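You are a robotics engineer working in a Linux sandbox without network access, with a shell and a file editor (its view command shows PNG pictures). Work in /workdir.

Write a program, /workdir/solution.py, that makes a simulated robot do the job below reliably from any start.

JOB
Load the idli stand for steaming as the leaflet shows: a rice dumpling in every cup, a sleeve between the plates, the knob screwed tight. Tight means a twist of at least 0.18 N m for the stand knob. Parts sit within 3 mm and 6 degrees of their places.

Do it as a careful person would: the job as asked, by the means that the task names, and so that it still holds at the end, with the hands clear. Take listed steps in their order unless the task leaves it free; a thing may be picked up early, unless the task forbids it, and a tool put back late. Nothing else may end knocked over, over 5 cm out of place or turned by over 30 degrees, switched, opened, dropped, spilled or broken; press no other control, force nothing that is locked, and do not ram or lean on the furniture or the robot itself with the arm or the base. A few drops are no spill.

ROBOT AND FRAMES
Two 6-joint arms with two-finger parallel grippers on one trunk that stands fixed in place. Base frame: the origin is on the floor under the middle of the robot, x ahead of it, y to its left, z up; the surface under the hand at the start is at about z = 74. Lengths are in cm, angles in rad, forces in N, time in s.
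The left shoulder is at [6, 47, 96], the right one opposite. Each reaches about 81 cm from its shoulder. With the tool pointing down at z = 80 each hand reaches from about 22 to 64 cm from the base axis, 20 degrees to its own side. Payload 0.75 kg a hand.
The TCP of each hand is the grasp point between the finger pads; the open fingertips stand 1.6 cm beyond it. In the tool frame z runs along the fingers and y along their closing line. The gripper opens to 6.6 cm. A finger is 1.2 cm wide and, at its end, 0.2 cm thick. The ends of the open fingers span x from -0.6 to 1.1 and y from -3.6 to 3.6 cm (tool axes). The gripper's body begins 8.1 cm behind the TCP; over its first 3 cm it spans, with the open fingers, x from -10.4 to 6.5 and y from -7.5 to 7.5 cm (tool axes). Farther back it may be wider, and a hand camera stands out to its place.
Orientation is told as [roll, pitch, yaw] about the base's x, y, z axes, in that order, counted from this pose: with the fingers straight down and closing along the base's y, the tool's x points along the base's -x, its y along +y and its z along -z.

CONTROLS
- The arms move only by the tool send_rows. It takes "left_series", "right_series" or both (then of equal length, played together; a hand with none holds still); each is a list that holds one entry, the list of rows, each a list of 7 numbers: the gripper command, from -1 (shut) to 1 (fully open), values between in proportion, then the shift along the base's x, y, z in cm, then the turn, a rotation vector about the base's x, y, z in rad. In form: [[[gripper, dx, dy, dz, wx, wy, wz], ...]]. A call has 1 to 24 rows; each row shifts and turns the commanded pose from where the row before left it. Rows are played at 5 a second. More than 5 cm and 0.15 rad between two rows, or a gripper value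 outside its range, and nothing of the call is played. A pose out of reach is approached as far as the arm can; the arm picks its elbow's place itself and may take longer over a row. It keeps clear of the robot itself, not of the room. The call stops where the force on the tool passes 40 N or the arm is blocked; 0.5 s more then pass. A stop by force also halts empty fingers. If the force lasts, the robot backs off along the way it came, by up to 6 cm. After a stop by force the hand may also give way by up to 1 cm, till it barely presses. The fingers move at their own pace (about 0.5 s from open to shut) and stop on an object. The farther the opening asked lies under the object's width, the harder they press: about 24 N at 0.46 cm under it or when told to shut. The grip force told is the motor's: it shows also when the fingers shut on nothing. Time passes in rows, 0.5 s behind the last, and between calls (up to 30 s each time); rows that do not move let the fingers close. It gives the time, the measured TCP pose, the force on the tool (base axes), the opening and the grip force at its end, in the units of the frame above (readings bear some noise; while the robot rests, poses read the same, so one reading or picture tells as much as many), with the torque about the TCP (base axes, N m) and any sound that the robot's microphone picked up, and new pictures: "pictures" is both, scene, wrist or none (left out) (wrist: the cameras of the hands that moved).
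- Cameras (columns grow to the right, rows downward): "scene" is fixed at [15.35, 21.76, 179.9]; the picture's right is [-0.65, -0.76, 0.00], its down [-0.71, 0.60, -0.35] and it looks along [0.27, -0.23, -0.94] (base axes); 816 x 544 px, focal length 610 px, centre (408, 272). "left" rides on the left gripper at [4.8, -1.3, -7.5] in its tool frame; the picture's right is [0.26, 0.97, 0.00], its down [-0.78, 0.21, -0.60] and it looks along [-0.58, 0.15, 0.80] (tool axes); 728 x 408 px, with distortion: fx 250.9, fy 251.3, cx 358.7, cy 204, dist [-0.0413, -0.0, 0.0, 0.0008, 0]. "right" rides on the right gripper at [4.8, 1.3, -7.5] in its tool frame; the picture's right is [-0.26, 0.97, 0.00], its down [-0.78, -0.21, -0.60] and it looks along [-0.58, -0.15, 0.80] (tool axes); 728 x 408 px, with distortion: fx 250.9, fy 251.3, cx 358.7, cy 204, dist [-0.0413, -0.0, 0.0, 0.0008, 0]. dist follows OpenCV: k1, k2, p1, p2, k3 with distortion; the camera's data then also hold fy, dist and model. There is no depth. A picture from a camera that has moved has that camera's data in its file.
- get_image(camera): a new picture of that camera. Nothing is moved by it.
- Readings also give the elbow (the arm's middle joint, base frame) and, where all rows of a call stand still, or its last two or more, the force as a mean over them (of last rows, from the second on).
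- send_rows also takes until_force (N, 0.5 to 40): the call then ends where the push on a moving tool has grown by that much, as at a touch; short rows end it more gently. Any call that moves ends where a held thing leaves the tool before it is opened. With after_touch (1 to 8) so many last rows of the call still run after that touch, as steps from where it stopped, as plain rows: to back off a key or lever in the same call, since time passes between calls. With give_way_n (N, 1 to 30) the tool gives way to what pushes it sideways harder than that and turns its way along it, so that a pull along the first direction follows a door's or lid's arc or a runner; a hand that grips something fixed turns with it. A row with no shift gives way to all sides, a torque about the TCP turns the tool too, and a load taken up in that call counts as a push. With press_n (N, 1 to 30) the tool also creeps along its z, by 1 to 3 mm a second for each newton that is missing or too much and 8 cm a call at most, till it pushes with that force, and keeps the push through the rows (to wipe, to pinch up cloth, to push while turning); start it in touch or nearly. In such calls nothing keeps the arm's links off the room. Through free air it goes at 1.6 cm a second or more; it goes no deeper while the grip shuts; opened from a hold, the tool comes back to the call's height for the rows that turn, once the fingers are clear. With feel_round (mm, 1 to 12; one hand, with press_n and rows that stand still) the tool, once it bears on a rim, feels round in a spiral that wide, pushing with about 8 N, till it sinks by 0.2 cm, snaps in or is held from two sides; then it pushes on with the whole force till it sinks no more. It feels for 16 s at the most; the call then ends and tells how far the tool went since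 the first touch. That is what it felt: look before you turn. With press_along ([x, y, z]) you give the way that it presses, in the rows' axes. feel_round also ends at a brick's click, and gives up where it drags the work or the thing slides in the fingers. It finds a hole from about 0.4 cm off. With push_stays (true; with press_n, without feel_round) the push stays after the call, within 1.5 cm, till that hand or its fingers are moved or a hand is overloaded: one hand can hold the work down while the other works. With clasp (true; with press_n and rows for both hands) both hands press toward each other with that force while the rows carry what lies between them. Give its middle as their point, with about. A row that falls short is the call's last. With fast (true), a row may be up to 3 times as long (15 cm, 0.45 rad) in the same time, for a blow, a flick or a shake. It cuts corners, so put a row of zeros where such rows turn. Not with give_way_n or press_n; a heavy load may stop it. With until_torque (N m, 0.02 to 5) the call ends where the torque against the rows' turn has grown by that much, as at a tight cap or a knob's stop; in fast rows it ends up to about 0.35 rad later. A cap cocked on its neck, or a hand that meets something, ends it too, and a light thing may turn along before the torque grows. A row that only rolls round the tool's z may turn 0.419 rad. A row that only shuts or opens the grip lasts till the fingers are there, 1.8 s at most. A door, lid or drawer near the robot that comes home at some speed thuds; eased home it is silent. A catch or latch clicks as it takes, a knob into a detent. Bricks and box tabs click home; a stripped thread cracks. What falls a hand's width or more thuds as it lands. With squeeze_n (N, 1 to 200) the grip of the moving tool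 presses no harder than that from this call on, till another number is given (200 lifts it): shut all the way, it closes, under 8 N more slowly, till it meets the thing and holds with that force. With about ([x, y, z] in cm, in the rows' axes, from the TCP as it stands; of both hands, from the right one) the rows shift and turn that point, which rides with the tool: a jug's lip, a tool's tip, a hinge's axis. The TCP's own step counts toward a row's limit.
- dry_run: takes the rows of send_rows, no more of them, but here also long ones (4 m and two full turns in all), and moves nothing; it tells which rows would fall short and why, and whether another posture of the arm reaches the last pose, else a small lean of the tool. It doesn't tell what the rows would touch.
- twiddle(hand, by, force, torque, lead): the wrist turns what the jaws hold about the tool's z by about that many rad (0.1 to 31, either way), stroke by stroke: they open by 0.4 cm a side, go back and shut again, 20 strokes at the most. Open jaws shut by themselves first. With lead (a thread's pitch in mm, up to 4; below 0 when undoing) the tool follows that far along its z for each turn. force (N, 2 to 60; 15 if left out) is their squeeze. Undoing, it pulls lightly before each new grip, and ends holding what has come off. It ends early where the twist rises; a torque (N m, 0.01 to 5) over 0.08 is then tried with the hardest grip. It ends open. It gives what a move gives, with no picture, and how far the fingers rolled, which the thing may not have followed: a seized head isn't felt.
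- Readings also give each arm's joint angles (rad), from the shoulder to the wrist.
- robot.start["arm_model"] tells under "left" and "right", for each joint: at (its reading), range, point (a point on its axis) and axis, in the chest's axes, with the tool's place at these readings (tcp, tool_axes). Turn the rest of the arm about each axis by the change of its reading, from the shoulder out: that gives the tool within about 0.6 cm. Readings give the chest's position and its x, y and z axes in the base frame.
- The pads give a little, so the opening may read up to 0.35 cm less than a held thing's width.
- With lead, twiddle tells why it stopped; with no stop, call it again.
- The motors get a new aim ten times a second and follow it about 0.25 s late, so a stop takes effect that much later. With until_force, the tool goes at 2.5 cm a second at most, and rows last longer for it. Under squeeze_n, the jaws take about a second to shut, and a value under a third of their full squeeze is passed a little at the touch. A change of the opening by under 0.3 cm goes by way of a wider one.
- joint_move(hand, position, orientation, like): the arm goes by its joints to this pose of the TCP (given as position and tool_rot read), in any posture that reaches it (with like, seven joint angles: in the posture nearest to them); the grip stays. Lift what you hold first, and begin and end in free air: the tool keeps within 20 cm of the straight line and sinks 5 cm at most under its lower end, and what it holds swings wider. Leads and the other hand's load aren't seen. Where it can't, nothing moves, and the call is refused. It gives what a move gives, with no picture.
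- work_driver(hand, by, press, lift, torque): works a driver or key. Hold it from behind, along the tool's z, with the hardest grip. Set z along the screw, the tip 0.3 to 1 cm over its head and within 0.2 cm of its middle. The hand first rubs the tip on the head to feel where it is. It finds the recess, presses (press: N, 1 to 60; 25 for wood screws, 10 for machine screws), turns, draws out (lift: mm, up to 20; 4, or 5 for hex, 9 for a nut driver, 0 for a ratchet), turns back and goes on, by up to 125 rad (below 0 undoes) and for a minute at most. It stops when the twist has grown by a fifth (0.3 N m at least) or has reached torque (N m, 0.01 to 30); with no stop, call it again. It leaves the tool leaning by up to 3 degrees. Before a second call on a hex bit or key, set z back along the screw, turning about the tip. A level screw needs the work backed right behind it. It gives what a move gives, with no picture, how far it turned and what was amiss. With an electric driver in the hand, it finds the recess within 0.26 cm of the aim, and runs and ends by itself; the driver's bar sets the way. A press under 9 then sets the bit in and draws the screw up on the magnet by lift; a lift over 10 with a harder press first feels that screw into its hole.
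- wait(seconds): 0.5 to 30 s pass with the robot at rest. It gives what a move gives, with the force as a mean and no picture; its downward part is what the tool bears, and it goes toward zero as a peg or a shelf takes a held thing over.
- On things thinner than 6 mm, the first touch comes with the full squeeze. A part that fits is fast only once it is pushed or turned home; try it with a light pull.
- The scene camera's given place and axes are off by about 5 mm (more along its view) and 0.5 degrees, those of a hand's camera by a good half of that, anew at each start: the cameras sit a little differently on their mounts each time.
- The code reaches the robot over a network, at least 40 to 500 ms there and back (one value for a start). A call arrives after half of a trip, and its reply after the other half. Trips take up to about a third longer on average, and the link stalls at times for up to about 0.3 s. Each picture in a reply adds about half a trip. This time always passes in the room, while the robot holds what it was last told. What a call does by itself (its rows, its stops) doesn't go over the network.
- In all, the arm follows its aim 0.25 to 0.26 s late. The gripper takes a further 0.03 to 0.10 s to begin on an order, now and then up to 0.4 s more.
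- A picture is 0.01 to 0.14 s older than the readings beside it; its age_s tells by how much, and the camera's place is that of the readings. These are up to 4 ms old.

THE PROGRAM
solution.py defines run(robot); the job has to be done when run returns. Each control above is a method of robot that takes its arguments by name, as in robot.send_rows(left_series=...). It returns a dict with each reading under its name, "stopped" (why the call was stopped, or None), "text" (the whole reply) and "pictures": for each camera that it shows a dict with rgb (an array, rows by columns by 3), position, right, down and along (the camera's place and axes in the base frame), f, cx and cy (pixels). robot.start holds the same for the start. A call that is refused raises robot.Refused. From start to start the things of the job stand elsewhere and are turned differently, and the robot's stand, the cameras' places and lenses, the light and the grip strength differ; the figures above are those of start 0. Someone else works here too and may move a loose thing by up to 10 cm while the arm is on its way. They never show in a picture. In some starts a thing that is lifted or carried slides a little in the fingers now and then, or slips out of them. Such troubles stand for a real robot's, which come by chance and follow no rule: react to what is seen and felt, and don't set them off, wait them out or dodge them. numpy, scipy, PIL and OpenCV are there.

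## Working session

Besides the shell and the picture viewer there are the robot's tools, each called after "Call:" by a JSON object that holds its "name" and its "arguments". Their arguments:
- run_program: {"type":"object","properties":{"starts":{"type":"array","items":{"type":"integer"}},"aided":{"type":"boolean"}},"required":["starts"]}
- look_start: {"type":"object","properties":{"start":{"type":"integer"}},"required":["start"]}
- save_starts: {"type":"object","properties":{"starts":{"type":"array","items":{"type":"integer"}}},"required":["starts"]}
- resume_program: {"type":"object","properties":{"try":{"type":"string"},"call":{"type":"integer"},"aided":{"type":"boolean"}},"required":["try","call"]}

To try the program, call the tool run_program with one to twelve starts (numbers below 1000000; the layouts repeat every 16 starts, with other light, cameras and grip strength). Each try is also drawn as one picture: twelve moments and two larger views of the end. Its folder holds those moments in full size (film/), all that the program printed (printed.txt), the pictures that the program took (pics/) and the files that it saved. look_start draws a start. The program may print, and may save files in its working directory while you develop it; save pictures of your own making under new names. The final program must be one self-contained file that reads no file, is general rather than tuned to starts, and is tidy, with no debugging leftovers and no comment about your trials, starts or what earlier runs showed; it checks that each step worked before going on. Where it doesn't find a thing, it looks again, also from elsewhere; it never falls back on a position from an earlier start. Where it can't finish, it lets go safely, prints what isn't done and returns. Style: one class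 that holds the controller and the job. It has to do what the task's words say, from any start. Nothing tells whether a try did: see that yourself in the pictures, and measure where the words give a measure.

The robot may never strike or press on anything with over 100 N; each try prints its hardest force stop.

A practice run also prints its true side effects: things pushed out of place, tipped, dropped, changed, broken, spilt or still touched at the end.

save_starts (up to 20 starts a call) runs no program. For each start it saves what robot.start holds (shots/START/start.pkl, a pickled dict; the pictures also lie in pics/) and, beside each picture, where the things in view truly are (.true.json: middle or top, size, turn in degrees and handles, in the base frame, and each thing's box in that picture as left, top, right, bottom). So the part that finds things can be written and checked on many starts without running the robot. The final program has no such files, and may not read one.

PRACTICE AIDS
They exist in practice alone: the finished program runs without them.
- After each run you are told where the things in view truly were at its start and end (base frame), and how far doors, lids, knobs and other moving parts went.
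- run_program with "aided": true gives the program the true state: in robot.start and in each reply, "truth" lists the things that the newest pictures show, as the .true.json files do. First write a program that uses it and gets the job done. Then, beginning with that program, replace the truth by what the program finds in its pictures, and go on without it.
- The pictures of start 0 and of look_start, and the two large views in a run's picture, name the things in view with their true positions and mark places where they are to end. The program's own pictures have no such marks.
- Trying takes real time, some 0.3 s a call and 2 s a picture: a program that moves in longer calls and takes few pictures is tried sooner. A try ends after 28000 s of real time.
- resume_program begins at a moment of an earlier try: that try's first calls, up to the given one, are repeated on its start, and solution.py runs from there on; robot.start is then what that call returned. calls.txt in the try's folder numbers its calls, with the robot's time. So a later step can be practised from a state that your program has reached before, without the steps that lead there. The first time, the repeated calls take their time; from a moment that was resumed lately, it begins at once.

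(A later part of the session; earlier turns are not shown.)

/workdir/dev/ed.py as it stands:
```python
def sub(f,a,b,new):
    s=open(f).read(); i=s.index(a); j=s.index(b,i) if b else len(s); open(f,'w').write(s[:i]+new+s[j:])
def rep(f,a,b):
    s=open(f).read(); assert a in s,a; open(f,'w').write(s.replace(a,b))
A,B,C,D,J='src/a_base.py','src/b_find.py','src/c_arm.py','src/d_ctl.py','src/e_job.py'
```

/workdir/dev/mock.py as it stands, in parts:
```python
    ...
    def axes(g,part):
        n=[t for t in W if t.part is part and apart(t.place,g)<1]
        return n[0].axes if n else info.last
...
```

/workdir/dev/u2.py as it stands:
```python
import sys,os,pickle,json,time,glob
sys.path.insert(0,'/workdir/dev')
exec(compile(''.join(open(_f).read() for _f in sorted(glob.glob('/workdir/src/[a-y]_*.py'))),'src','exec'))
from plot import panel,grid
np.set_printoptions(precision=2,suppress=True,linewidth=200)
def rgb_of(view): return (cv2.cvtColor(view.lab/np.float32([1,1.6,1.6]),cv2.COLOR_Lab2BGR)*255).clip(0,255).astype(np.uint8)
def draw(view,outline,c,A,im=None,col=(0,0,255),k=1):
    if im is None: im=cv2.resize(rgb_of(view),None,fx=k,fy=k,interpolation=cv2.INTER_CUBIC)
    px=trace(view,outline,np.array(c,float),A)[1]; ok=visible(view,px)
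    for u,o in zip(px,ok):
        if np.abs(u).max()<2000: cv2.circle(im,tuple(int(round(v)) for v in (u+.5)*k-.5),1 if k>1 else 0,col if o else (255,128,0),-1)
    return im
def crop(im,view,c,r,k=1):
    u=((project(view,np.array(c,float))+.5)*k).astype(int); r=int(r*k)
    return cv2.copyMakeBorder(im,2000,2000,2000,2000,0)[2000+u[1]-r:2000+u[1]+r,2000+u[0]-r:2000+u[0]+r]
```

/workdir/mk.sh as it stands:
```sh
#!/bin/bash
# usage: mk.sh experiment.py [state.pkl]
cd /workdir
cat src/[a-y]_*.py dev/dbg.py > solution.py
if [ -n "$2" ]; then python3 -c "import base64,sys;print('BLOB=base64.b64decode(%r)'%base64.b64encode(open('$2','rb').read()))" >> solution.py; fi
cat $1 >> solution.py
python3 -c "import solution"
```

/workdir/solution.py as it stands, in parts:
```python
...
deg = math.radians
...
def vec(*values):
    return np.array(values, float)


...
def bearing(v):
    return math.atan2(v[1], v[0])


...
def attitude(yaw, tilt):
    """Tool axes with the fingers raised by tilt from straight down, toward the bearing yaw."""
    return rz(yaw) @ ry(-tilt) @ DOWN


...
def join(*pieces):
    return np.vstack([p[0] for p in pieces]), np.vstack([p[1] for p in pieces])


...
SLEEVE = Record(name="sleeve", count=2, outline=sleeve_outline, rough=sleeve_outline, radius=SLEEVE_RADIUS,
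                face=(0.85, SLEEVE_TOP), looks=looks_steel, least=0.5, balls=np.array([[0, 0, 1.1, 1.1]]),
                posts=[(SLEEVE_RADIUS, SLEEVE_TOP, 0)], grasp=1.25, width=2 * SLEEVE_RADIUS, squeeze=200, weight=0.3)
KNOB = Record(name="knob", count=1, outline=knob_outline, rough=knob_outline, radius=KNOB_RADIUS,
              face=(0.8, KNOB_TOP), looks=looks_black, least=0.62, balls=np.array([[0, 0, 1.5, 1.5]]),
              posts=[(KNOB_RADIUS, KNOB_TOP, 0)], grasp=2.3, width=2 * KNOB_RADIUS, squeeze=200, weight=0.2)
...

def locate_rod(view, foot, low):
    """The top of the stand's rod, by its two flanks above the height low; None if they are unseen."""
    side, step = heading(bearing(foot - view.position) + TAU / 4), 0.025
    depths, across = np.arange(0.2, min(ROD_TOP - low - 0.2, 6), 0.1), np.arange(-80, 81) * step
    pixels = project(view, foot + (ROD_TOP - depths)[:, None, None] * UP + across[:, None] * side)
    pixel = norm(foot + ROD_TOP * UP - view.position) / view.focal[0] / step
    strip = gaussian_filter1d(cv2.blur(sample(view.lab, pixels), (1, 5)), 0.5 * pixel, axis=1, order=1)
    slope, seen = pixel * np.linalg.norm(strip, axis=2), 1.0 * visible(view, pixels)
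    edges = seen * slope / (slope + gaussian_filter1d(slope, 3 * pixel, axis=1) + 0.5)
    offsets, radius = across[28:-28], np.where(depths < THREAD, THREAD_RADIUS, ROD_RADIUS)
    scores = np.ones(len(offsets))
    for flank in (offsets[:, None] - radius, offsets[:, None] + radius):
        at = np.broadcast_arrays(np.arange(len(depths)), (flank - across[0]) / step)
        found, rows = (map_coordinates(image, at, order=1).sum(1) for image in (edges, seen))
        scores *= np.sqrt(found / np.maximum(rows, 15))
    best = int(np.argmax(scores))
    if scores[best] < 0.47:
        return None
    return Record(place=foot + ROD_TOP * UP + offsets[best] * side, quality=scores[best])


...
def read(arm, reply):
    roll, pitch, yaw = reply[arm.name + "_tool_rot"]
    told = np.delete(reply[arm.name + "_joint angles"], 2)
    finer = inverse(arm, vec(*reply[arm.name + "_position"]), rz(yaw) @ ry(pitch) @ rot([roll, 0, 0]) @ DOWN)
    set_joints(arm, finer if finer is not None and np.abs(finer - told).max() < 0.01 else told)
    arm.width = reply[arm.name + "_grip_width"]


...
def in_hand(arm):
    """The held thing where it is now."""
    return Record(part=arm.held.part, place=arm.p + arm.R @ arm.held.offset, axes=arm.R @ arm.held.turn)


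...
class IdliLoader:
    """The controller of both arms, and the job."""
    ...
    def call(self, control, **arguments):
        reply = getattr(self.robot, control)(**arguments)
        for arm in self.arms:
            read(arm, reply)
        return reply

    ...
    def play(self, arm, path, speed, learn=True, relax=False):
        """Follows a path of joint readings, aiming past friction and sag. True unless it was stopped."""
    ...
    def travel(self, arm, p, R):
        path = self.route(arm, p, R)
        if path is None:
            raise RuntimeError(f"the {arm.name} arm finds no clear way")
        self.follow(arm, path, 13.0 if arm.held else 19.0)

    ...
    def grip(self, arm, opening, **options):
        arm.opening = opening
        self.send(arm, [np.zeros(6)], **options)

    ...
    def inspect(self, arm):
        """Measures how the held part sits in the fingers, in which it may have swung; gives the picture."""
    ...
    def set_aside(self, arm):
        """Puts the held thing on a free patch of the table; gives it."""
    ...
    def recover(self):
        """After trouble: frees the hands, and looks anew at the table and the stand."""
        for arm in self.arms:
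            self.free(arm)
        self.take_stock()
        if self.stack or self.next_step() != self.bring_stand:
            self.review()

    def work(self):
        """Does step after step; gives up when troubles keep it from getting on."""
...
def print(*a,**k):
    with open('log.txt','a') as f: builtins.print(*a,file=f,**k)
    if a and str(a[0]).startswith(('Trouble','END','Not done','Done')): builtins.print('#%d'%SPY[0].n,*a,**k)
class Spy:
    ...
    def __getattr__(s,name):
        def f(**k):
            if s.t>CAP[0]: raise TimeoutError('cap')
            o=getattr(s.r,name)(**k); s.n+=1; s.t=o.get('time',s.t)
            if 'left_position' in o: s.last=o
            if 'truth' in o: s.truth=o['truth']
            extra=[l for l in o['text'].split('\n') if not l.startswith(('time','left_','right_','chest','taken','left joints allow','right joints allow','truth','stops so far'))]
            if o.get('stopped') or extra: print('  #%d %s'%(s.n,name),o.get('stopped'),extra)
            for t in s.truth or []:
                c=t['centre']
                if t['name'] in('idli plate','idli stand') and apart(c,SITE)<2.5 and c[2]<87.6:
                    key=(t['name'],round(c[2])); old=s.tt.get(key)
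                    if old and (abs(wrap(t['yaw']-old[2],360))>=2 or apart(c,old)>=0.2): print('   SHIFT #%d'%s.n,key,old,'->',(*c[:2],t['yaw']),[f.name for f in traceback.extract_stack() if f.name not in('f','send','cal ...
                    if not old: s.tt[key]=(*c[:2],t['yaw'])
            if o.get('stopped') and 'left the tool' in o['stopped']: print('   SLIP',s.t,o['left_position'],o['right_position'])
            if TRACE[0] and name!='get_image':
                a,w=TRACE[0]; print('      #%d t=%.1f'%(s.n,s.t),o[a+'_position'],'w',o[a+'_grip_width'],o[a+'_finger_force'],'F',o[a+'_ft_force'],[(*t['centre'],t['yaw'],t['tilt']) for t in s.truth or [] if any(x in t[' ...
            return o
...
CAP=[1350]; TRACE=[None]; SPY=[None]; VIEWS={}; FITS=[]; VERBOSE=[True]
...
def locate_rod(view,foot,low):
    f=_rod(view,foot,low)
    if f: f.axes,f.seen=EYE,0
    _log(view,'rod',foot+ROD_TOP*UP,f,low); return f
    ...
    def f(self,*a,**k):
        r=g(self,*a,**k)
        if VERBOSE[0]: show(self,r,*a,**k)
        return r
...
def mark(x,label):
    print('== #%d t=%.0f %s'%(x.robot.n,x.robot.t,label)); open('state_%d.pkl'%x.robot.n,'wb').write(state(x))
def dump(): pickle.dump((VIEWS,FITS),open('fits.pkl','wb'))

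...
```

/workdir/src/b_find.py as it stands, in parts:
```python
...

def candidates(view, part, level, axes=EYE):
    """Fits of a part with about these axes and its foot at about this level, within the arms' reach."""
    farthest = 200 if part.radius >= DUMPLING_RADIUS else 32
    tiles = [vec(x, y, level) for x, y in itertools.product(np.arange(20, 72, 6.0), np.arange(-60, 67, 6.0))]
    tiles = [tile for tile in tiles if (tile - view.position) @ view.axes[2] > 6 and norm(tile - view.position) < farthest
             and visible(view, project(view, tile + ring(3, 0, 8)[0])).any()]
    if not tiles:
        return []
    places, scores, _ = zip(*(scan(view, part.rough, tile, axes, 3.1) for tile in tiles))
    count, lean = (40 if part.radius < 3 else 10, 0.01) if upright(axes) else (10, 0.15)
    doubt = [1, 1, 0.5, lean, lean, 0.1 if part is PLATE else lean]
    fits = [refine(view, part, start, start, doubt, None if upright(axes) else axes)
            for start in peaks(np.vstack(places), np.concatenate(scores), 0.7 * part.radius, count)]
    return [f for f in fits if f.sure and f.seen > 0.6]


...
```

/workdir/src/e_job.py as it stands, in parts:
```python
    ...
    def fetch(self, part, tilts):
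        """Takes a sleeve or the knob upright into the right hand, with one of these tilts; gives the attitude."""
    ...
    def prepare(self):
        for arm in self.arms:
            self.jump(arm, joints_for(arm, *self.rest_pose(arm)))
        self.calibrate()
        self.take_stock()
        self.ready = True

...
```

```bash
cd /workdir && diff <(grep -h "^def \|^    def " src_v4/*.py | sed 's/(.*//' | sort) <(grep -h "^def \|^    def " src/*.py | sed 's/(.*//' | sort); cat dev/mock.py | head -120
```

```text
8a9
>     def attempt
13a15
>     def centre_dumpling
17a20,22
>     def end
>     def fetch
>     def fill_cup
34a40
>     def note_large
35a42,44
>     def off_centre
>     def off_stand
>     def on_plate
39a49
>     def placed
41a52,53
>     def prepare
>     def press
42a55
>     def put_right
45a59
>     def report
50a65
>     def search
60d74
<     def start_thread
64a79
>     def trace_stand
67a83,84
>     def unstack
>     def update_stand
80a98
> def candidates
83a102
> def distinct
94a114
> def has_sleeve
107d126
< def locate_rod
116a136
> def middle_of
120a141
> def posts_of
123a145,146
> def resting_poses
> def righting
128a152
> def run
140a165
> def survey_views
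143a169
> def upright
145a172
> def without
# planning check with an ideal arm and ideal eyes
import sys; sys.path.insert(0,'/workdir/dev')
import u2; from u2 import *
import traceback
def world(s):
    st=pickle.load(open(f'/workdir/shots/{s}/start.pkl','rb')); T={}
    for c in ('scene','left','right'):
        for t in json.load(open(f'/workdir/shots/{s}/pics/000_{c}.true.json'))['things']: T[tuple(t['centre'])]=t
    W=[]
    for t in T.values():
        for p in (STAND,PLATE,DUMPLING,SLEEVE,KNOB):
            if p.name in t['name'].split()[-1]: W.append(make_thing(p,(*t['centre'][:2],t['foot_top_z'][0]),rz(deg(t['yaw']-45))))
    sl=[t.place for t in W if t.part is SLEEVE]; ds=[t.place for t in W if t.part is DUMPLING]
    y0=max(d[1] for d in ds)
    for x in (56.8,50.3,43.7):
        for k in range(4):
            p=vec(x,y0-1-6.4*k,BOARD)
            if sum(t.part is DUMPLING for t in W)<12 and all(apart(p,t.place)>4.8 for t in W): W.append(make_thing(DUMPLING,p))
    if not any(t.part is KNOB for t in W): W.append(make_thing(KNOB,(65,min(p[1] for p in sl)-6.5,BOARD)))
    return st,W
def test(s,verbose=False):
    st,W=world(s); u2.measure_mount=lambda v:(np.zeros(3),.1)
    x=IdliLoader(Record(start=st,Refused=KeyError)); info=Record(gap=9,len=0,where='')
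    def play(arm,path,speed,**k):
        info.len+=len(timed(arm,path,speed))/5+.7
        if speed>10:
            g=x.gaps(arm,path).min()
            if g<info.gap: info.gap,info.where=g,info.step
        set_joints(arm,path[-1]); arm.command=arm.q; return True
    def grip(arm,o,**k): arm.opening=o; arm.width=o if o else info.part.width-.08
    take=x.take
    def take2(arm,t,R):
        info.part=t.part; e=x.ease(arm,t,R)
        if e<.8 or verbose: print('   ease',info.step,t.part.name,t.place,round(e,2),'yaw %.0f tilt %.0f'%(np.degrees(bearing(R[:,2])),np.degrees(math.acos(-R[2,2]))))
        take(arm,t,R)
    def lower(arm,place,R,first=1): x.move(arm,place-R@arm.held.offset,R)
    trav=x.travel
    def travel(arm,p,R):
        try: trav(arm,p,R)
        except RuntimeError:
            g=joints_for(arm,p,R); o=x.other(arm); print('   travel',arm.p,arm.q,'->',p,'yaw %.0f tilt %.0f'%(np.degrees(bearing(R[:,2])),np.degrees(math.acos(-R[2,2]))),g,inverse(arm,p,R),g is not None and (x.gaps(arm,[arm.q,g]),gap_to_posts(arm_balls(arm,g),x.posts())),'other',o.p); raise
    x.travel=travel
    x.play,x.grip,x.take,x.lower=play,grip,take2,lower
    x.look=lambda arm:Record(position=camera_pose(arm,arm.q,arm.error)[0]); u2.hide=lambda v,b:v
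    info.await_plate=False
    u2.locate=lambda view,part,guess,reach,height=0,lean=0,axes=None,lenient=0:None if part is PLATE and reach==2 and height==.6 and not info.await_plate else (reach==2 and setattr(info,'await_plate',False)) or Record(part=part,place=guess.copy(),axes=axes if axes is not None else info.axes(guess,part),quality=1)
    def axes(g,part):
        n=[t for t in W if t.part is part and apart(t.place,g)<1]
        return n[0].axes if n else info.last
    info.axes=axes; rel=x.release
    def release(arm,*a): info.last=in_hand(arm).axes if arm.held else info.last; rel(arm,*a)
    x.release=release; info.last=EYE
    u2.locate_rod=lambda v,f,l:Record(place=f+ROD_TOP*UP)
    x.close0=x.close_on
    def close_on(arm,t,R): info.part=t.part; x.close0(arm,t,R)
    x.close_on=close_on
    x.call=lambda *a,**k:dict(text='',stopped=None); x.send=lambda *a,**k:dict(text='',stopped=None)
    for a in x.arms: set_joints(a,joints_for(a,*x.rest_pose(a)))
    x.loose=list(W); t0=time.time(); x.sits=lambda v,part,place,rise:next((make_thing(part,place) for t in x.stack if t.part is part and apart(t.place,place)<.5 and abs(t.place[2]-place[2])<.9),None)
    def roll(arm,angle):
        set_joints(arm,np.r_[arm.q[:5],angle]); arm.command=arm.q; info.rolls+=1
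        return .4 if info.rolls>85 else 0
    info.rolls=0; x.roll=roll; x.jump=lambda *a:None; x.ready=True
    try:
        while x.next_step():
            info.step=x.next_step().__name__+str(len(x.stack))
            if 'add_plate' in info.step: info.await_plate=True
            x.next_step()()
    except Exception as e: print('  FAIL',info.step,[f.name for f in traceback.extract_tb(e.__traceback__)][1:],repr(e))
    print(s,'gap %.2f'%info.gap,info.where,'time %.0f cpu %.0f'%(info.len,time.time()-t0))
if __name__=='__main__':
    for s in eval(sys.argv[1]): test(s,len(sys.argv)>2)
```

```bash
cd /workdir && python3 - <<'E'
import sys; sys.path.insert(0,'dev')
from ed import *
s=open('runs/023_start10/solution.py').read()
i=s.index('def locate_rod(view, foot, low):'); j=s.index('\ndef ',i+10)
rep(B,'def candidates(view',s[i:j]+'\ndef candidates(view')
E
cat > dev/lint.py <<'E'
import ast,builtins,symtable,sys,re,glob
src=''.join(open(f).read() for f in sorted(glob.glob('/workdir/src/[a-z]_*.py')))
top=symtable.symtable(src,'s','exec'); defined={s.get_name() for s in top.get_symbols() if s.is_assigned() or s.is_imported() or s.is_namespace()}
used=set()
def walk(t):
    for s in t.get_symbols():
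        n=s.get_name()
        if s.is_referenced() and (s.is_global() or t is top):
            used.add(n)
            if n not in defined and not hasattr(builtins,n): print('undefined',n,t.get_name())
        if t.get_type()=='function' and s.is_local() and not s.is_referenced() and n!='_' and not n.startswith('.'):
            if not any(n in [x.get_name() for x in c.get_symbols()] for c in t.get_children()): print('unused local',n,t.get_name())
    for c in t.get_children(): walk(c)
walk(top); print('unused globals',defined-used)
meth=set(re.findall(r'^    def (\w+)\(self',src,re.M)); attrs=set(re.findall(r'self\.(\w+)',src))
assigned={n.attr for n in ast.walk(ast.parse(src)) if isinstance(n,ast.Attribute) and isinstance(n.ctx,ast.Store)}
print('unused methods',meth-attrs,'unknown attrs',attrs-meth-assigned)
print('long lines',sum(len(l)>120 for l in src.split('\n')),'lines',src.count('\n'))
E
python3 dev/lint.py
cat > dev/e6.py <<'E'
def run(robot):
    r=SPY[0]=Spy(robot); x=IdliLoader(r); L,R=x.arms; VERBOSE[0]=1; CAP[0]=2200
    try:
        x.work()
        mark(x,'end')
    except Exception as e: print('END',[f.name for f in traceback.extract_tb(e.__traceback__)],repr(e))
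    dump()
E
cat > dev/e13.py <<'E'
def run(robot):
    r=SPY[0]=Spy(robot); x=IdliLoader(r); L,R=x.arms; VERBOSE[0]=1; CAP[0]=800
    rng=np.random.default_rng(int(abs(robot.start['left_position'][0]*1000+robot.start['right_position'][1]*77)))
    def small(): return [(t['name'],t['centre'],t['yaw'],t['tilt']) for t in r.truth if 'sleeve' in t['name'] or 'knob' in t['name']]
    try:
        x.prepare()
        for part,tilts in ((SLEEVE,(42,45,48,51,54)),(KNOB,[0])):
            mark(x,'drop '+part.name)
            try:
                A=x.fetch(part,tilts); t=in_hand(R)
                s=rng.uniform(.1,.8); at=t.place*(1-s)+vec(33,-16,0)*s; at[2]=80+14*s
                A=attitude(bearing(at-R.shoulder)+deg(20),math.acos(-A[2,2]))
                x.travel(R,at-A@R.held.offset,A)
                q=R.q.copy(); q[5]+=rng.choice([-1,1])*rng.uniform(.2,.7); x.play(R,[q],10)
                if part is KNOB:
                    q=R.q.copy(); q[4]-=rng.uniform(0,.9); x.play(R,[q],10)
                t=in_hand(R); R.held=None; R.load=0; x.grip(R,5); x.call('wait',seconds=1.0); x.lost.append(t)
                print('DROP',part.name,t.place)
            except RuntimeError as e: print('Trouble',e)
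            others=[t for t in x.loose if t.part is part]
            for k in range(4):
                try:
                    x.recover(); print('after recover',[(t.part.name,t.place,t.axes[:,2]) for t in x.loose if t.part is part],small())
                    seek=x.seek
                    x.seek=lambda p:[t for t in seek(p) if all(t is not o for o in others)] or seek(p)
                    try: x.fetch(part,tilts)
                    finally: del x.seek
                    x.inspect(R); print('FETCHED',part.name,r.t,in_hand(R).axes[:,2],small())
                    x.set_aside(R); break
                except RuntimeError as e: print('Trouble',e)
    except Exception as e: print('END',[f.name for f in traceback.extract_tb(e.__traceback__)],repr(e))
    dump()
E
./mk.sh dev/e13.py
```

```text
unused local radius flanks
unused local eye flanks
unused local z flanks
unused local eye finger_outline
unused local corners finger_outline
unused local points fit
unused local around looks_steel
unused local colour looks_black
unused local others without
unused local radius hulls_of
unused local lenient locate
unused local doubt locate
unused local level candidates
unused local farthest candidates
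unused local doubt candidates
unused local arm finger_hulls
unused local half arm_balls
unused local back arm_balls
unused local turn segment
unused local speed timed
unused local eye together
unused local but posts
unused local posts gaps
unused local others gaps
unused local places route
unused local self above
unused local self rest_pose
unused local self vantage
unused local free take_stock
unused local p ease
unused local turns best_attitude
unused local s lambda
unused local tilts fetch
unused local part on_stand
unused local limit off_centre
unused local self nudges
unused local along nudges
unused local turn add_plate
unused globals {'run'}
unused methods {'work', '__init__'} unknown attrs set()
long lines 9 lines 1704
```

Call:
{"name": "run_program", "arguments": {"starts": [2,3,4,5,6,7,8,9,10,11], "aided": true}}

```text
start 2: the program ran to its end; ended at 801 s after 290 calls; force stops 0; side effects: none; picture: runs/024_start2/film.png
truly, at the start (base frame, cm): idli stand middle [54.6, 6.6, 82.2], turned -108.0 degrees; idli plate middle [48.5, 42.5, 76.5], turned 90.0 degrees; rice dumpling middle [43.4, -9.5, 76.6], turned 86.0 degrees; rice dumpling middle [43.3, -16.0, 76.6], turned 136.0 degrees; rice dumpling middle [42.6, -22.3, 76.6], turned -174.0 degrees; rice dumpling middle [42.5, -28.7, 76.6], turned -124.0 degrees; spacer sleeve middle [64.4, -12.3, 75.8], turned 86.0 degrees; idli plate middle [48.5, 25.5, 76.5], turned 107.0 degrees; rice dumpling middle [49.9, -10.3, 76.6], turned 106.0 degrees; rice dumpling middle [49.8, -16.7, 76.6], turned 156.0 degrees; rice dumpling middle [49.1, -23.0, 76.6], turned -154.0 degrees; rice dumpling middle [49.0, -29.4, 76.6], turned -104.0 degrees; spacer sleeve middle [63.9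, -17.8, 75.8], turned 12.0 degrees; idli plate middle [62.7, 34.0, 76.5], turned 124.0 degrees; rice dumpling middle [56.4, -11.0, 76.6], turned 126.0 degrees; rice dumpling middle [56.3, -17.4, 76.6], turned 176.0 degrees
truly, at the end (base frame, cm): idli stand middle [54.6, 6.6, 82.2], turned -108.0 degrees; idli plate middle [48.5, 42.5, 76.5], turned 90.0 degrees; rice dumpling middle [43.4, -9.5, 76.6], turned 86.0 degrees; rice dumpling middle [43.4, -15.9, 76.6], turned 137.0 degrees; rice dumpling middle [42.6, -22.3, 76.6], turned -174.0 degrees; rice dumpling middle [42.5, -28.7, 76.6], turned -124.0 degrees; spacer sleeve middle [30.0, -21.9, 74.9], turned -79.0 degrees; idli plate middle [48.5, 25.5, 76.5], turned 107.0 degrees; rice dumpling middle [49.9, -10.3, 76.6], turned 106.0 degrees; rice dumpling middle [49.8, -16.7, 76.6], turned 156.0 degrees; rice dumpling middle [49.1, -23.0, 76.6], turned -154.0 degrees; spacer sleeve middle [32.1, -16.3, 75.0], turned 8.0 degrees; idli plate middle [62.7, 34.0, 76.5], turned 124.0 degrees; rice dumpling middle [56.4, -11.0, 76.6], turned 126.0 degrees; rice dumpling middle [56.3, -17.4, 76.6], turned 176.0 degrees; rice dumpling middle [55.6, -23.7, 76.6], turned -134.0 degrees
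#105 Trouble the knob is not where it was
#122 Trouble the knob is not where it was
#271 Trouble no knob is to be seen
#290 END ['run', 'fetch', '<lambda>', 'seek', 'f', 'search', 'views', 'look', 'f'] TimeoutError('cap')

start 3: the program ran to its end; ended at 189 s after 97 calls; force stops 0; side effects: none; picture: runs/024_start3/film.png
truly, at the start (base frame, cm): idli stand middle [54.5, 15.3, 82.2], turned -64.0 degrees; idli plate middle [48.5, 52.5, 76.5], turned 90.0 degrees; rice dumpling middle [44.5, -3.4, 76.6], turned 91.0 degrees; rice dumpling middle [44.9, -9.8, 76.6], turned 141.0 degrees; rice dumpling middle [44.7, -16.2, 76.6], turned -169.0 degrees; rice dumpling middle [45.1, -22.6, 76.6], turned -119.0 degrees; spacer sleeve middle [65.6, -4.4, 75.8], turned 91.0 degrees; idli plate middle [48.5, 35.5, 76.5], turned 107.0 degrees; rice dumpling middle [51.0, -3.5, 76.6], turned 111.0 degrees; rice dumpling middle [51.4, -9.9, 76.6], turned 161.0 degrees; rice dumpling middle [51.2, -16.3, 76.6], turned -149.0 degrees; rice dumpling middle [51.6, -22.7, 76.6], turned -99.0 degrees; spacer sleeve middle [65.7, -11.4, 75.8], turned 91.0 degrees; idli plate middle [62.7, 44.0, 76.5], turned 124.0 degrees; rice dumpling middle [57.5, -3.7, 76.6], turned 131.0 degrees; rice dumpling middle [57.9, -10.1, 76.6], turned -179.0 degrees
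truly, at the end (base frame, cm): idli stand middle [54.5, 15.3, 82.2], turned -64.0 degrees; idli plate middle [48.5, 52.5, 76.5], turned 90.0 degrees; rice dumpling middle [44.5, -3.4, 76.6], turned 91.0 degrees; rice dumpling middle [44.9, -9.8, 76.6], turned 141.0 degrees; rice dumpling middle [44.7, -16.2, 76.6], turned -169.0 degrees; rice dumpling middle [45.1, -22.6, 76.6], turned -119.0 degrees; spacer sleeve middle [65.6, -4.4, 75.8], turned 91.0 degrees; idli plate middle [48.5, 35.5, 76.5], turned 107.0 degrees; rice dumpling middle [51.0, -3.5, 76.6], turned 111.0 degrees; rice dumpling middle [51.4, -9.9, 76.6], turned 161.0 degrees; rice dumpling middle [51.2, -16.3, 76.6], turned -149.0 degrees; rice dumpling middle [51.6, -22.7, 76.6], turned -99.0 degrees; spacer sleeve middle [51.8, -12.8, 75.8], turned 112.0 degrees; idli plate middle [62.7, 44.0, 76.5], turned 124.0 degrees; rice dumpling middle [57.5, -3.7, 76.6], turned 131.0 degrees; rice dumpling middle [57.9, -10.1, 76.6], turned -179.0 degrees
#66 Trouble the sleeve is not where it was
#83 Trouble the sleeve is not where it was
#97 END ['run', 'fetch', 'put_right'] TypeError("can't multiply sequence by non-int of type 'numpy.bool'")

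start 4: the program ran to its end; ended at 135 s after 60 calls; force stops 0; side effects: none; picture: runs/024_start4/film.png
truly, at the start (base frame, cm): idli stand middle [53.1, 6.3, 82.2], turned -90.0 degrees; idli plate middle [48.5, 42.5, 76.5], turned 90.0 degrees; rice dumpling middle [43.5, -9.5, 76.6], turned 91.0 degrees; rice dumpling middle [43.9, -15.9, 76.6], turned 141.0 degrees; rice dumpling middle [43.7, -22.3, 76.6], turned -169.0 degrees; rice dumpling middle [44.2, -28.7, 76.6], turned -119.0 degrees; spacer sleeve middle [63.9, -8.6, 75.8], turned 133.0 degrees; idli plate middle [48.5, 25.5, 76.5], turned 107.0 degrees; rice dumpling middle [50.0, -9.7, 76.6], turned 111.0 degrees; rice dumpling middle [50.4, -16.1, 76.6], turned 161.0 degrees; rice dumpling middle [50.3, -22.5, 76.6], turned -149.0 degrees; rice dumpling middle [50.7, -28.9, 76.6], turned -99.0 degrees; spacer sleeve middle [64.8, -17.5, 75.8], turned 91.0 degrees; idli plate middle [62.7, 34.0, 76.5], turned 124.0 degrees; rice dumpling middle [56.5, -9.9, 76.6], turned 131.0 degrees; rice dumpling middle [56.9, -16.3, 76.6], turned -179.0 degrees
truly, at the end (base frame, cm): idli stand middle [53.1, 6.3, 82.2], turned -90.0 degrees; idli plate middle [48.5, 42.5, 76.5], turned 90.0 degrees; rice dumpling middle [43.5, -9.5, 76.6], turned 91.0 degrees; rice dumpling middle [43.9, -15.9, 76.6], turned 141.0 degrees; rice dumpling middle [43.7, -22.3, 76.6], turned -169.0 degrees; rice dumpling middle [44.2, -28.7, 76.6], turned -119.0 degrees; spacer sleeve middle [63.9, -8.6, 75.8], turned 133.0 degrees; idli plate middle [48.5, 25.5, 76.5], turned 107.0 degrees; rice dumpling middle [50.0, -9.7, 76.6], turned 111.0 degrees; rice dumpling middle [50.5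, -16.1, 76.6], turned 162.0 degrees; rice dumpling middle [50.3, -22.5, 76.6], turned -149.0 degrees; rice dumpling middle [50.7, -28.9, 76.6], turned -99.0 degrees; spacer sleeve middle [47.6, -17.5, 75.9], turned -116.0 degrees; idli plate middle [62.7, 34.0, 76.5], turned 124.0 degrees; rice dumpling middle [56.5, -9.9, 76.6], turned 131.0 degrees; rice dumpling middle [56.9, -16.3, 76.6], turned -179.0 degrees
#60 END ['run', 'fetch', 'put_right'] TypeError("can't multiply sequence by non-int of type 'numpy.bool'")

start 5: the program ran to its end; ended at 116 s after 61 calls; force stops 0; side effects: none; picture: runs/024_start5/film.png
truly, at the start (base frame, cm): idli stand middle [55.1, 14.2, 82.2], turned -66.0 degrees; idli plate middle [48.5, 52.5, 76.5], turned 90.0 degrees; rice dumpling middle [43.3, -1.4, 76.6], turned 89.0 degrees; rice dumpling middle [43.5, -7.8, 76.6], turned 139.0 degrees; rice dumpling middle [43.1, -14.2, 76.6], turned -171.0 degrees; rice dumpling middle [43.2, -20.6, 76.6], turned -121.0 degrees; spacer sleeve middle [64.3, -3.2, 75.8], turned 89.0 degrees; idli plate middle [48.5, 35.5, 76.5], turned 107.0 degrees; rice dumpling middle [49.8, -1.8, 76.6], turned 109.0 degrees; rice dumpling middle [50.0, -8.2, 76.6], turned 159.0 degrees; rice dumpling middle [49.6, -14.6, 76.6], turned -151.0 degrees; rice dumpling middle [49.7, -21.0, 76.6], turned -101.0 degrees; spacer sleeve middle [64.2, -10.2, 75.8], turned 89.0 degrees; idli plate middle [62.7, 44.0, 76.5], turned 124.0 degrees; rice dumpling middle [56.3, -2.3, 76.6], turned 129.0 degrees; rice dumpling middle [56.5, -8.7, 76.6], turned 179.0 degrees
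truly, at the end (base frame, cm): idli stand middle [55.1, 14.2, 82.2], turned -66.0 degrees; idli plate middle [48.5, 52.5, 76.5], turned 90.0 degrees; rice dumpling middle [43.3, -1.4, 76.6], turned 89.0 degrees; rice dumpling middle [43.5, -7.8, 76.6], turned 139.0 degrees; rice dumpling middle [43.1, -14.2, 76.6], turned -171.0 degrees; rice dumpling middle [43.2, -20.6, 76.6], turned -121.0 degrees; spacer sleeve middle [64.3, -3.2, 75.8], turned 89.0 degrees; idli plate middle [48.5, 35.5, 76.5], turned 107.0 degrees; rice dumpling middle [49.8, -1.8, 76.6], turned 109.0 degrees; rice dumpling middle [50.0, -8.2, 76.6], turned 159.0 degrees; rice dumpling middle [49.6, -14.6, 76.6], turned -151.0 degrees; rice dumpling middle [49.7, -21.0, 76.6], turned -101.0 degrees; spacer sleeve middle [59.3, -11.1, 75.8], turned 85.0 degrees; idli plate middle [62.7, 44.0, 76.5], turned 124.0 degrees; rice dumpling middle [56.3, -2.3, 76.6], turned 129.0 degrees; rice dumpling middle [56.5, -8.7, 76.6], turned 179.0 degrees
#46 Trouble the right arm was stopped
#61 END ['run', 'fetch', 'put_right'] TypeError("can't multiply sequence by non-int of type 'numpy.bool'")

start 6: the program ran to its end; ended at 809 s after 333 calls; force stops 0; side effects: none; picture: runs/024_start6/film.png
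truly, at the start (base frame, cm): idli stand middle [52.5, 11.4, 82.2], turned -85.0 degrees; idli plate middle [48.5, 47.5, 76.5], turned 90.0 degrees; rice dumpling middle [42.7, -4.7, 76.6], turned -173.0 degrees; rice dumpling middle [44.0, -11.1, 76.6], turned 139.0 degrees; rice dumpling middle [43.6, -17.5, 76.6], turned -171.0 degrees; rice dumpling middle [43.7, -23.9, 76.6], turned -121.0 degrees; spacer sleeve middle [64.9, -6.5, 75.8], turned 89.0 degrees; idli plate middle [48.5, 30.5, 76.5], turned 107.0 degrees; rice dumpling middle [50.3, -5.1, 76.6], turned 109.0 degrees; rice dumpling middle [50.5, -11.5, 76.6], turned 159.0 degrees; rice dumpling middle [50.0, -17.9, 76.6], turned -151.0 degrees; rice dumpling middle [50.2, -24.3, 76.6], turned -101.0 degrees; spacer sleeve middle [64.7, -13.5, 75.8], turned 89.0 degrees; idli plate middle [62.7, 39.0, 76.5], turned 124.0 degrees; rice dumpling middle [56.8, -5.6, 76.6], turned 129.0 degrees; rice dumpling middle [57.0, -12.0, 76.6], turned 179.0 degrees
truly, at the end (base frame, cm): idli stand middle [52.5, 11.4, 82.2], turned -85.0 degrees; idli plate middle [48.5, 47.5, 76.5], turned 90.0 degrees; rice dumpling middle [42.7, -4.7, 76.6], turned -173.0 degrees; rice dumpling middle [44.0, -11.1, 76.6], turned 139.0 degrees; rice dumpling middle [43.6, -17.5, 76.6], turned -171.0 degrees; rice dumpling middle [43.7, -23.9, 76.6], turned -121.0 degrees; spacer sleeve middle [64.9, -6.5, 75.8], turned 89.0 degrees; idli plate middle [48.5, 30.5, 76.5], turned 107.0 degrees; rice dumpling middle [50.3, -5.1, 76.6], turned 109.0 degrees; rice dumpling middle [50.5, -11.5, 76.6], turned 159.0 degrees; rice dumpling middle [50.0, -17.9, 76.6], turned -151.0 degrees; rice dumpling middle [50.2, -24.3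, 76.6], turned -101.0 degrees; spacer sleeve middle [29.9, -21.8, 74.9], turned 12.0 degrees; idli plate middle [62.7, 39.0, 76.5], turned 124.0 degrees; rice dumpling middle [56.8, -5.6, 76.6], turned 129.0 degrees; rice dumpling middle [57.0, -12.0, 76.6], turned 179.0 degrees
#104 Trouble the knob is not where it was
#121 Trouble the knob is not where it was
#270 Trouble no knob is to be seen
#333 END ['run', 'fetch', '<lambda>', 'seek', 'f', 'search', 'views', 'follow', 'play', 'send', 'call', 'f'] TimeoutError('cap')

start 7: the program ran to its end; ended at 810 s after 342 calls; force stops 0; side effects: none; picture: runs/024_start7/film.png
truly, at the start (base frame, cm): idli stand middle [60.0, 5.9, 82.2], turned -106.0 degrees; idli plate middle [48.5, 42.5, 76.5], turned 90.0 degrees; rice dumpling middle [43.5, -10.3, 76.6], turned 94.0 degrees; rice dumpling middle [44.2, -16.7, 76.6], turned 144.0 degrees; rice dumpling middle [44.3, -23.1, 76.6], turned -166.0 degrees; rice dumpling middle [45.1, -29.4, 76.6], turned -116.0 degrees; spacer sleeve middle [64.6, -10.3, 75.8], turned 94.0 degrees; idli plate middle [48.5, 25.5, 76.5], turned 107.0 degrees; rice dumpling middle [50.0, -10.2, 76.6], turned 114.0 degrees; rice dumpling middle [50.7, -16.5, 76.6], turned 164.0 degrees; rice dumpling middle [50.9, -22.9, 76.6], turned -146.0 degrees; rice dumpling middle [51.6, -29.3, 76.6], turned -96.0 degrees; spacer sleeve middle [63.4, -17.7, 75.8], turned -82.0 degrees; idli plate middle [62.7, 34.0, 76.5], turned 124.0 degrees; rice dumpling middle [56.5, -10.0, 76.6], turned 134.0 degrees; rice dumpling middle [57.2, -16.4, 76.6], turned -176.0 degrees
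truly, at the end (base frame, cm): idli stand middle [60.0, 5.9, 82.2], turned -106.0 degrees; idli plate middle [48.5, 42.5, 76.5], turned 90.0 degrees; rice dumpling middle [43.5, -10.3, 76.6], turned 94.0 degrees; rice dumpling middle [44.2, -16.7, 76.6], turned 144.0 degrees; rice dumpling middle [44.3, -23.1, 76.6], turned -166.0 degrees; rice dumpling middle [45.1, -29.4, 76.6], turned -116.0 degrees; spacer sleeve middle [64.6, -10.3, 75.8], turned 94.0 degrees; idli plate middle [48.5, 25.5, 76.5], turned 107.0 degrees; rice dumpling middle [50.0, -10.2, 76.6], turned 114.0 degrees; rice dumpling middle [50.7, -16.5, 76.6], turned 164.0 degrees; rice dumpling middle [50.9, -22.9, 76.6], turned -146.0 degrees; rice dumpling middle [51.6, -29.3, 76.6], turned -96.0 degrees; spacer sleeve middle [30.5, -21.7, 74.9], turned 86.0 degrees; idli plate middle [62.7, 34.0, 76.5], turned 124.0 degrees; rice dumpling middle [56.5, -10.0, 76.6], turned 134.0 degrees; rice dumpling middle [57.2, -16.4, 76.6], turned -176.0 degrees
#120 Trouble the knob is not where it was
#137 Trouble the knob is not where it was
#286 Trouble no knob is to be seen
#342 END ['run', 'fetch', '<lambda>', 'seek', 'f', 'search', 'views', 'follow', 'play', 'send', 'call', 'f'] TimeoutError('cap')

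start 8: the program ran to its end; ended at 801 s after 294 calls; force stops 0; side effects: none; picture: runs/024_start8/film.png
truly, at the start (base frame, cm): idli stand middle [55.6, 3.1, 82.2], turned -103.0 degrees; idli plate middle [48.5, 42.5, 76.5], turned 90.0 degrees; rice dumpling middle [43.9, -12.7, 76.6], turned 86.0 degrees; rice dumpling middle [43.8, -19.1, 76.6], turned 136.0 degrees; rice dumpling middle [43.0, -25.4, 76.6], turned -174.0 degrees; rice dumpling middle [41.8, -31.4, 76.6], turned 30.0 degrees; spacer sleeve middle [64.9, -15.6, 75.8], turned 86.0 degrees; idli plate middle [48.5, 25.5, 76.5], turned 107.0 degrees; rice dumpling middle [50.4, -13.4, 76.6], turned 106.0 degrees; rice dumpling middle [50.2, -19.9, 76.6], turned 156.0 degrees; rice dumpling middle [49.5, -26.2, 76.6], turned -154.0 degrees; rice dumpling middle [49.3, -32.6, 76.6], turned -104.0 degrees; spacer sleeve middle [64.4, -22.6, 75.8], turned 86.0 degrees; idli plate middle [62.7, 34.0, 76.5], turned 124.0 degrees; rice dumpling middle [56.9, -14.2, 76.6], turned 126.0 degrees; rice dumpling middle [56.7, -20.6, 76.6], turned 176.0 degrees
truly, at the end (base frame, cm): idli stand middle [55.6, 3.1, 82.2], turned -103.0 degrees; idli plate middle [48.5, 42.5, 76.5], turned 90.0 degrees; rice dumpling middle [43.9, -12.7, 76.6], turned 86.0 degrees; rice dumpling middle [43.7, -19.2, 76.6], turned 136.0 degrees; rice dumpling middle [43.0, -25.4, 76.6], turned -174.0 degrees; rice dumpling middle [41.8, -31.4, 76.6], turned 30.0 degrees; spacer sleeve middle [30.0, -21.7, 74.9], turned 113.0 degrees; idli plate middle [48.5, 25.5, 76.5], turned 107.0 degrees; rice dumpling middle [50.4, -13.4, 76.6], turned 106.0 degrees; rice dumpling middle [50.2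, -19.9, 76.6], turned 156.0 degrees; rice dumpling middle [49.5, -26.2, 76.6], turned -154.0 degrees; rice dumpling middle [49.3, -32.6, 76.6], turned -104.0 degrees; spacer sleeve middle [64.4, -22.6, 75.8], turned 86.0 degrees; idli plate middle [62.7, 34.0, 76.5], turned 124.0 degrees; rice dumpling middle [56.9, -14.2, 76.6], turned 126.0 degrees; rice dumpling middle [56.7, -20.6, 76.6], turned 176.0 degrees
#121 Trouble the knob is not where it was
#138 Trouble the knob is not where it was
#287 Trouble no knob is to be seen
#294 END ['run', 'fetch', '<lambda>', 'seek', 'f', 'search', 'views', 'follow', 'play', 'send', 'call', 'f'] TimeoutError('cap')

start 9: the program ran to its end; ended at 802 s after 343 calls; force stops 0; side effects: none; picture: runs/024_start9/film.png
truly, at the start (base frame, cm): idli stand middle [53.2, 7.1, 82.2], turned -76.0 degrees; idli plate middle [48.5, 42.5, 76.5], turned 90.0 degrees; rice dumpling middle [44.2, -9.1, 76.6], turned 88.0 degrees; rice dumpling middle [44.2, -15.5, 76.6], turned 138.0 degrees; rice dumpling middle [43.7, -21.9, 76.6], turned -172.0 degrees; rice dumpling middle [43.7, -28.3, 76.6], turned -122.0 degrees; spacer sleeve middle [65.2, -11.3, 75.8], turned 88.0 degrees; idli plate middle [48.5, 25.5, 76.5], turned 107.0 degrees; rice dumpling middle [50.7, -9.6, 76.6], turned 108.0 degrees; rice dumpling middle [50.7, -16.0, 76.6], turned 158.0 degrees; rice dumpling middle [50.2, -22.4, 76.6], turned -152.0 degrees; rice dumpling middle [50.2, -28.8, 76.6], turned -102.0 degrees; spacer sleeve middle [64.9, -18.3, 75.8], turned 88.0 degrees; idli plate middle [62.7, 34.0, 76.5], turned 124.0 degrees; rice dumpling middle [57.2, -10.2, 76.6], turned 128.0 degrees; rice dumpling middle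 [57.2, -16.6, 76.6], turned 178.0 degrees
truly, at the end (base frame, cm): idli stand middle [53.2, 7.1, 82.2], turned -76.0 degrees; idli plate middle [48.5, 42.5, 76.5], turned 90.0 degrees; rice dumpling middle [46.4, -11.1, 76.6], turned 88.0 degrees; rice dumpling middle [44.2, -15.5, 76.6], turned 138.0 degrees; rice dumpling middle [43.7, -21.9, 76.6], turned -172.0 degrees; rice dumpling middle [43.7, -28.3, 76.6], turned -122.0 degrees; spacer sleeve middle [65.2, -11.3, 75.8], turned 88.0 degrees; idli plate middle [48.5, 25.5, 76.5], turned 107.0 degrees; rice dumpling middle [50.7, -9.6, 76.6], turned 108.0 degrees; rice dumpling middle [50.7, -16.0, 76.6], turned 158.0 degrees; rice dumpling middle [50.1, -22.5, 76.6], turned -154.0 degrees; rice dumpling middle [50.2, -28.8, 76.6], turned -102.0 degrees; spacer sleeve middle [30.0, -22.0, 74.9], turned -19.0 degrees; idli plate middle [62.7, 34.0, 76.5], turned 124.0 degrees; rice dumpling middle [57.2, -10.2, 76.6], turned 128.0 degrees; rice dumpling middle [57.2, -16.6, 76.6], turned 178.0 degrees
#116 Trouble the knob is not where it was
#133 Trouble the knob is not where it was
#282 Trouble no knob is to be seen
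#343 END ['run', 'fetch', '<lambda>', 'seek', 'f', 'search', 'views', 'look', 'f'] TimeoutError('cap')

start 10: the program ran to its end; ended at 809 s after 339 calls; force stops 0; side effects: none; picture: runs/024_start10/film.png
truly, at the start (base frame, cm): idli stand middle [54.5, 9.9, 82.2], turned -79.0 degrees; idli plate middle [48.5, 47.5, 76.5], turned 90.0 degrees; rice dumpling middle [43.3, -6.0, 76.6], turned 89.0 degrees; rice dumpling middle [43.5, -12.4, 76.6], turned 139.0 degrees; rice dumpling middle [43.2, -18.8, 76.6], turned -171.0 degrees; rice dumpling middle [43.4, -25.2, 76.6], turned -121.0 degrees; spacer sleeve middle [64.4, -7.7, 75.8], turned 89.0 degrees; idli plate middle [48.5, 30.5, 76.5], turned 107.0 degrees; rice dumpling middle [49.8, -6.4, 76.6], turned 109.0 degrees; rice dumpling middle [50.0, -12.8, 76.6], turned 159.0 degrees; rice dumpling middle [49.6, -19.2, 76.6], turned -151.0 degrees; rice dumpling middle [49.9, -25.6, 76.6], turned -101.0 degrees; spacer sleeve middle [62.9, -16.2, 75.8], turned 174.0 degrees; idli plate middle [62.7, 39.0, 76.5], turned 124.0 degrees; rice dumpling middle [56.3, -6.8, 76.6], turned 129.0 degrees; rice dumpling middle [56.5, -13.2, 76.6], turned 179.0 degrees
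truly, at the end (base frame, cm): idli stand middle [54.5, 9.9, 82.2], turned -79.0 degrees; idli plate middle [48.5, 47.5, 76.5], turned 90.0 degrees; rice dumpling middle [43.3, -6.0, 76.6], turned 89.0 degrees; rice dumpling middle [43.5, -12.4, 76.6], turned 139.0 degrees; rice dumpling middle [43.2, -18.8, 76.6], turned -171.0 degrees; rice dumpling middle [43.4, -25.2, 76.6], turned -121.0 degrees; spacer sleeve middle [30.1, -21.9, 74.9], turned 113.0 degrees; idli plate middle [48.5, 30.5, 76.5], turned 107.0 degrees; rice dumpling middle [49.8, -6.4, 76.6], turned 109.0 degrees; rice dumpling middle [50.3, -12.8, 76.6], turned 157.0 degrees; rice dumpling middle [49.6, -19.2, 76.6], turned -151.0 degrees; rice dumpling middle [49.9, -25.6, 76.6], turned -101.0 degrees; spacer sleeve middle [62.9, -16.2, 75.8], turned 174.0 degrees; idli plate middle [62.7, 39.0, 76.5], turned 124.0 degrees; rice dumpling middle [56.3, -6.8, 76.6], turned 129.0 degrees; rice dumpling middle [56.5, -13.2, 76.6], turned 179.0 degrees
#117 Trouble the knob is not where it was
#134 Trouble the knob is not where it was
#283 Trouble no knob is to be seen
#339 END ['run', 'fetch', '<lambda>', 'seek', 'f', 'search', 'views', 'follow', 'play', 'send', 'call', 'f'] TimeoutError('cap')

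start 11: the program ran to its end; ended at 803 s after 298 calls; force stops 0; side effects: none; picture: runs/024_start11/film.png
truly, at the start (base frame, cm): idli stand middle [61.3, 5.3, 82.2], turned -99.0 degrees; idli plate middle [48.5, 42.5, 76.5], turned 90.0 degrees; rice dumpling middle [42.7, -10.8, 76.6], turned 93.0 degrees; rice dumpling middle [43.4, -17.2, 76.6], turned 143.0 degrees; rice dumpling middle [43.5, -23.6, 76.6], turned -167.0 degrees; rice dumpling middle [44.2, -30.0, 76.6], turned -117.0 degrees; spacer sleeve middle [63.9, -11.0, 75.8], turned 93.0 degrees; idli plate middle [48.5, 25.5, 76.5], turned 107.0 degrees; rice dumpling middle [49.2, -10.7, 76.6], turned 113.0 degrees; rice dumpling middle [49.9, -17.1, 76.6], turned 163.0 degrees; rice dumpling middle [50.0, -23.5, 76.6], turned -147.0 degrees; rice dumpling middle [50.7, -29.9, 76.6], turned -97.0 degrees; spacer sleeve middle [64.3, -18.0, 75.8], turned 93.0 degrees; idli plate middle [62.7, 34.0, 76.5], turned 124.0 degrees; rice dumpling middle [55.8, -10.7, 76.6], turned 133.0 degrees; rice dumpling middle [56.4, -17.0, 76.6], turned -177.0 degrees
truly, at the end (base frame, cm): idli stand middle [61.3, 5.3, 82.2], turned -99.0 degrees; idli plate middle [48.5, 42.5, 76.5], turned 90.0 degrees; rice dumpling middle [42.7, -10.8, 76.6], turned 93.0 degrees; rice dumpling middle [43.4, -17.2, 76.6], turned 143.0 degrees; rice dumpling middle [44.2, -30.0, 76.6], turned -117.0 degrees; spacer sleeve middle [63.9, -11.0, 75.8], turned 93.0 degrees; idli plate middle [48.5, 25.5, 76.5], turned 107.0 degrees; rice dumpling middle [49.2, -10.7, 76.6], turned 113.0 degrees; rice dumpling middle [49.9, -17.1, 76.6], turned 163.0 degrees; rice dumpling middle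 [50.0, -23.5, 76.6], turned -147.0 degrees; rice dumpling middle [50.7, -29.9, 76.6], turned -97.0 degrees; spacer sleeve middle [30.4, -21.7, 74.9], turned -65.0 degrees; idli plate middle [62.7, 34.0, 76.5], turned 124.0 degrees; rice dumpling middle [55.8, -10.7, 76.6], turned 133.0 degrees; rice dumpling middle [56.4, -17.0, 76.6], turned -177.0 degrees; rice dumpling middle [56.5, -23.4, 76.6], turned -127.0 degrees
#38 Trouble the sleeve is not where it was
#94 Trouble the knob is not where it was
#111 Trouble the knob is not where it was
#260 Trouble no knob is to be seen
#298 END ['run', 'fetch', '<lambda>', 'seek', 'f', 'search', 'views', 'look', 'f'] TimeoutError('cap')
```

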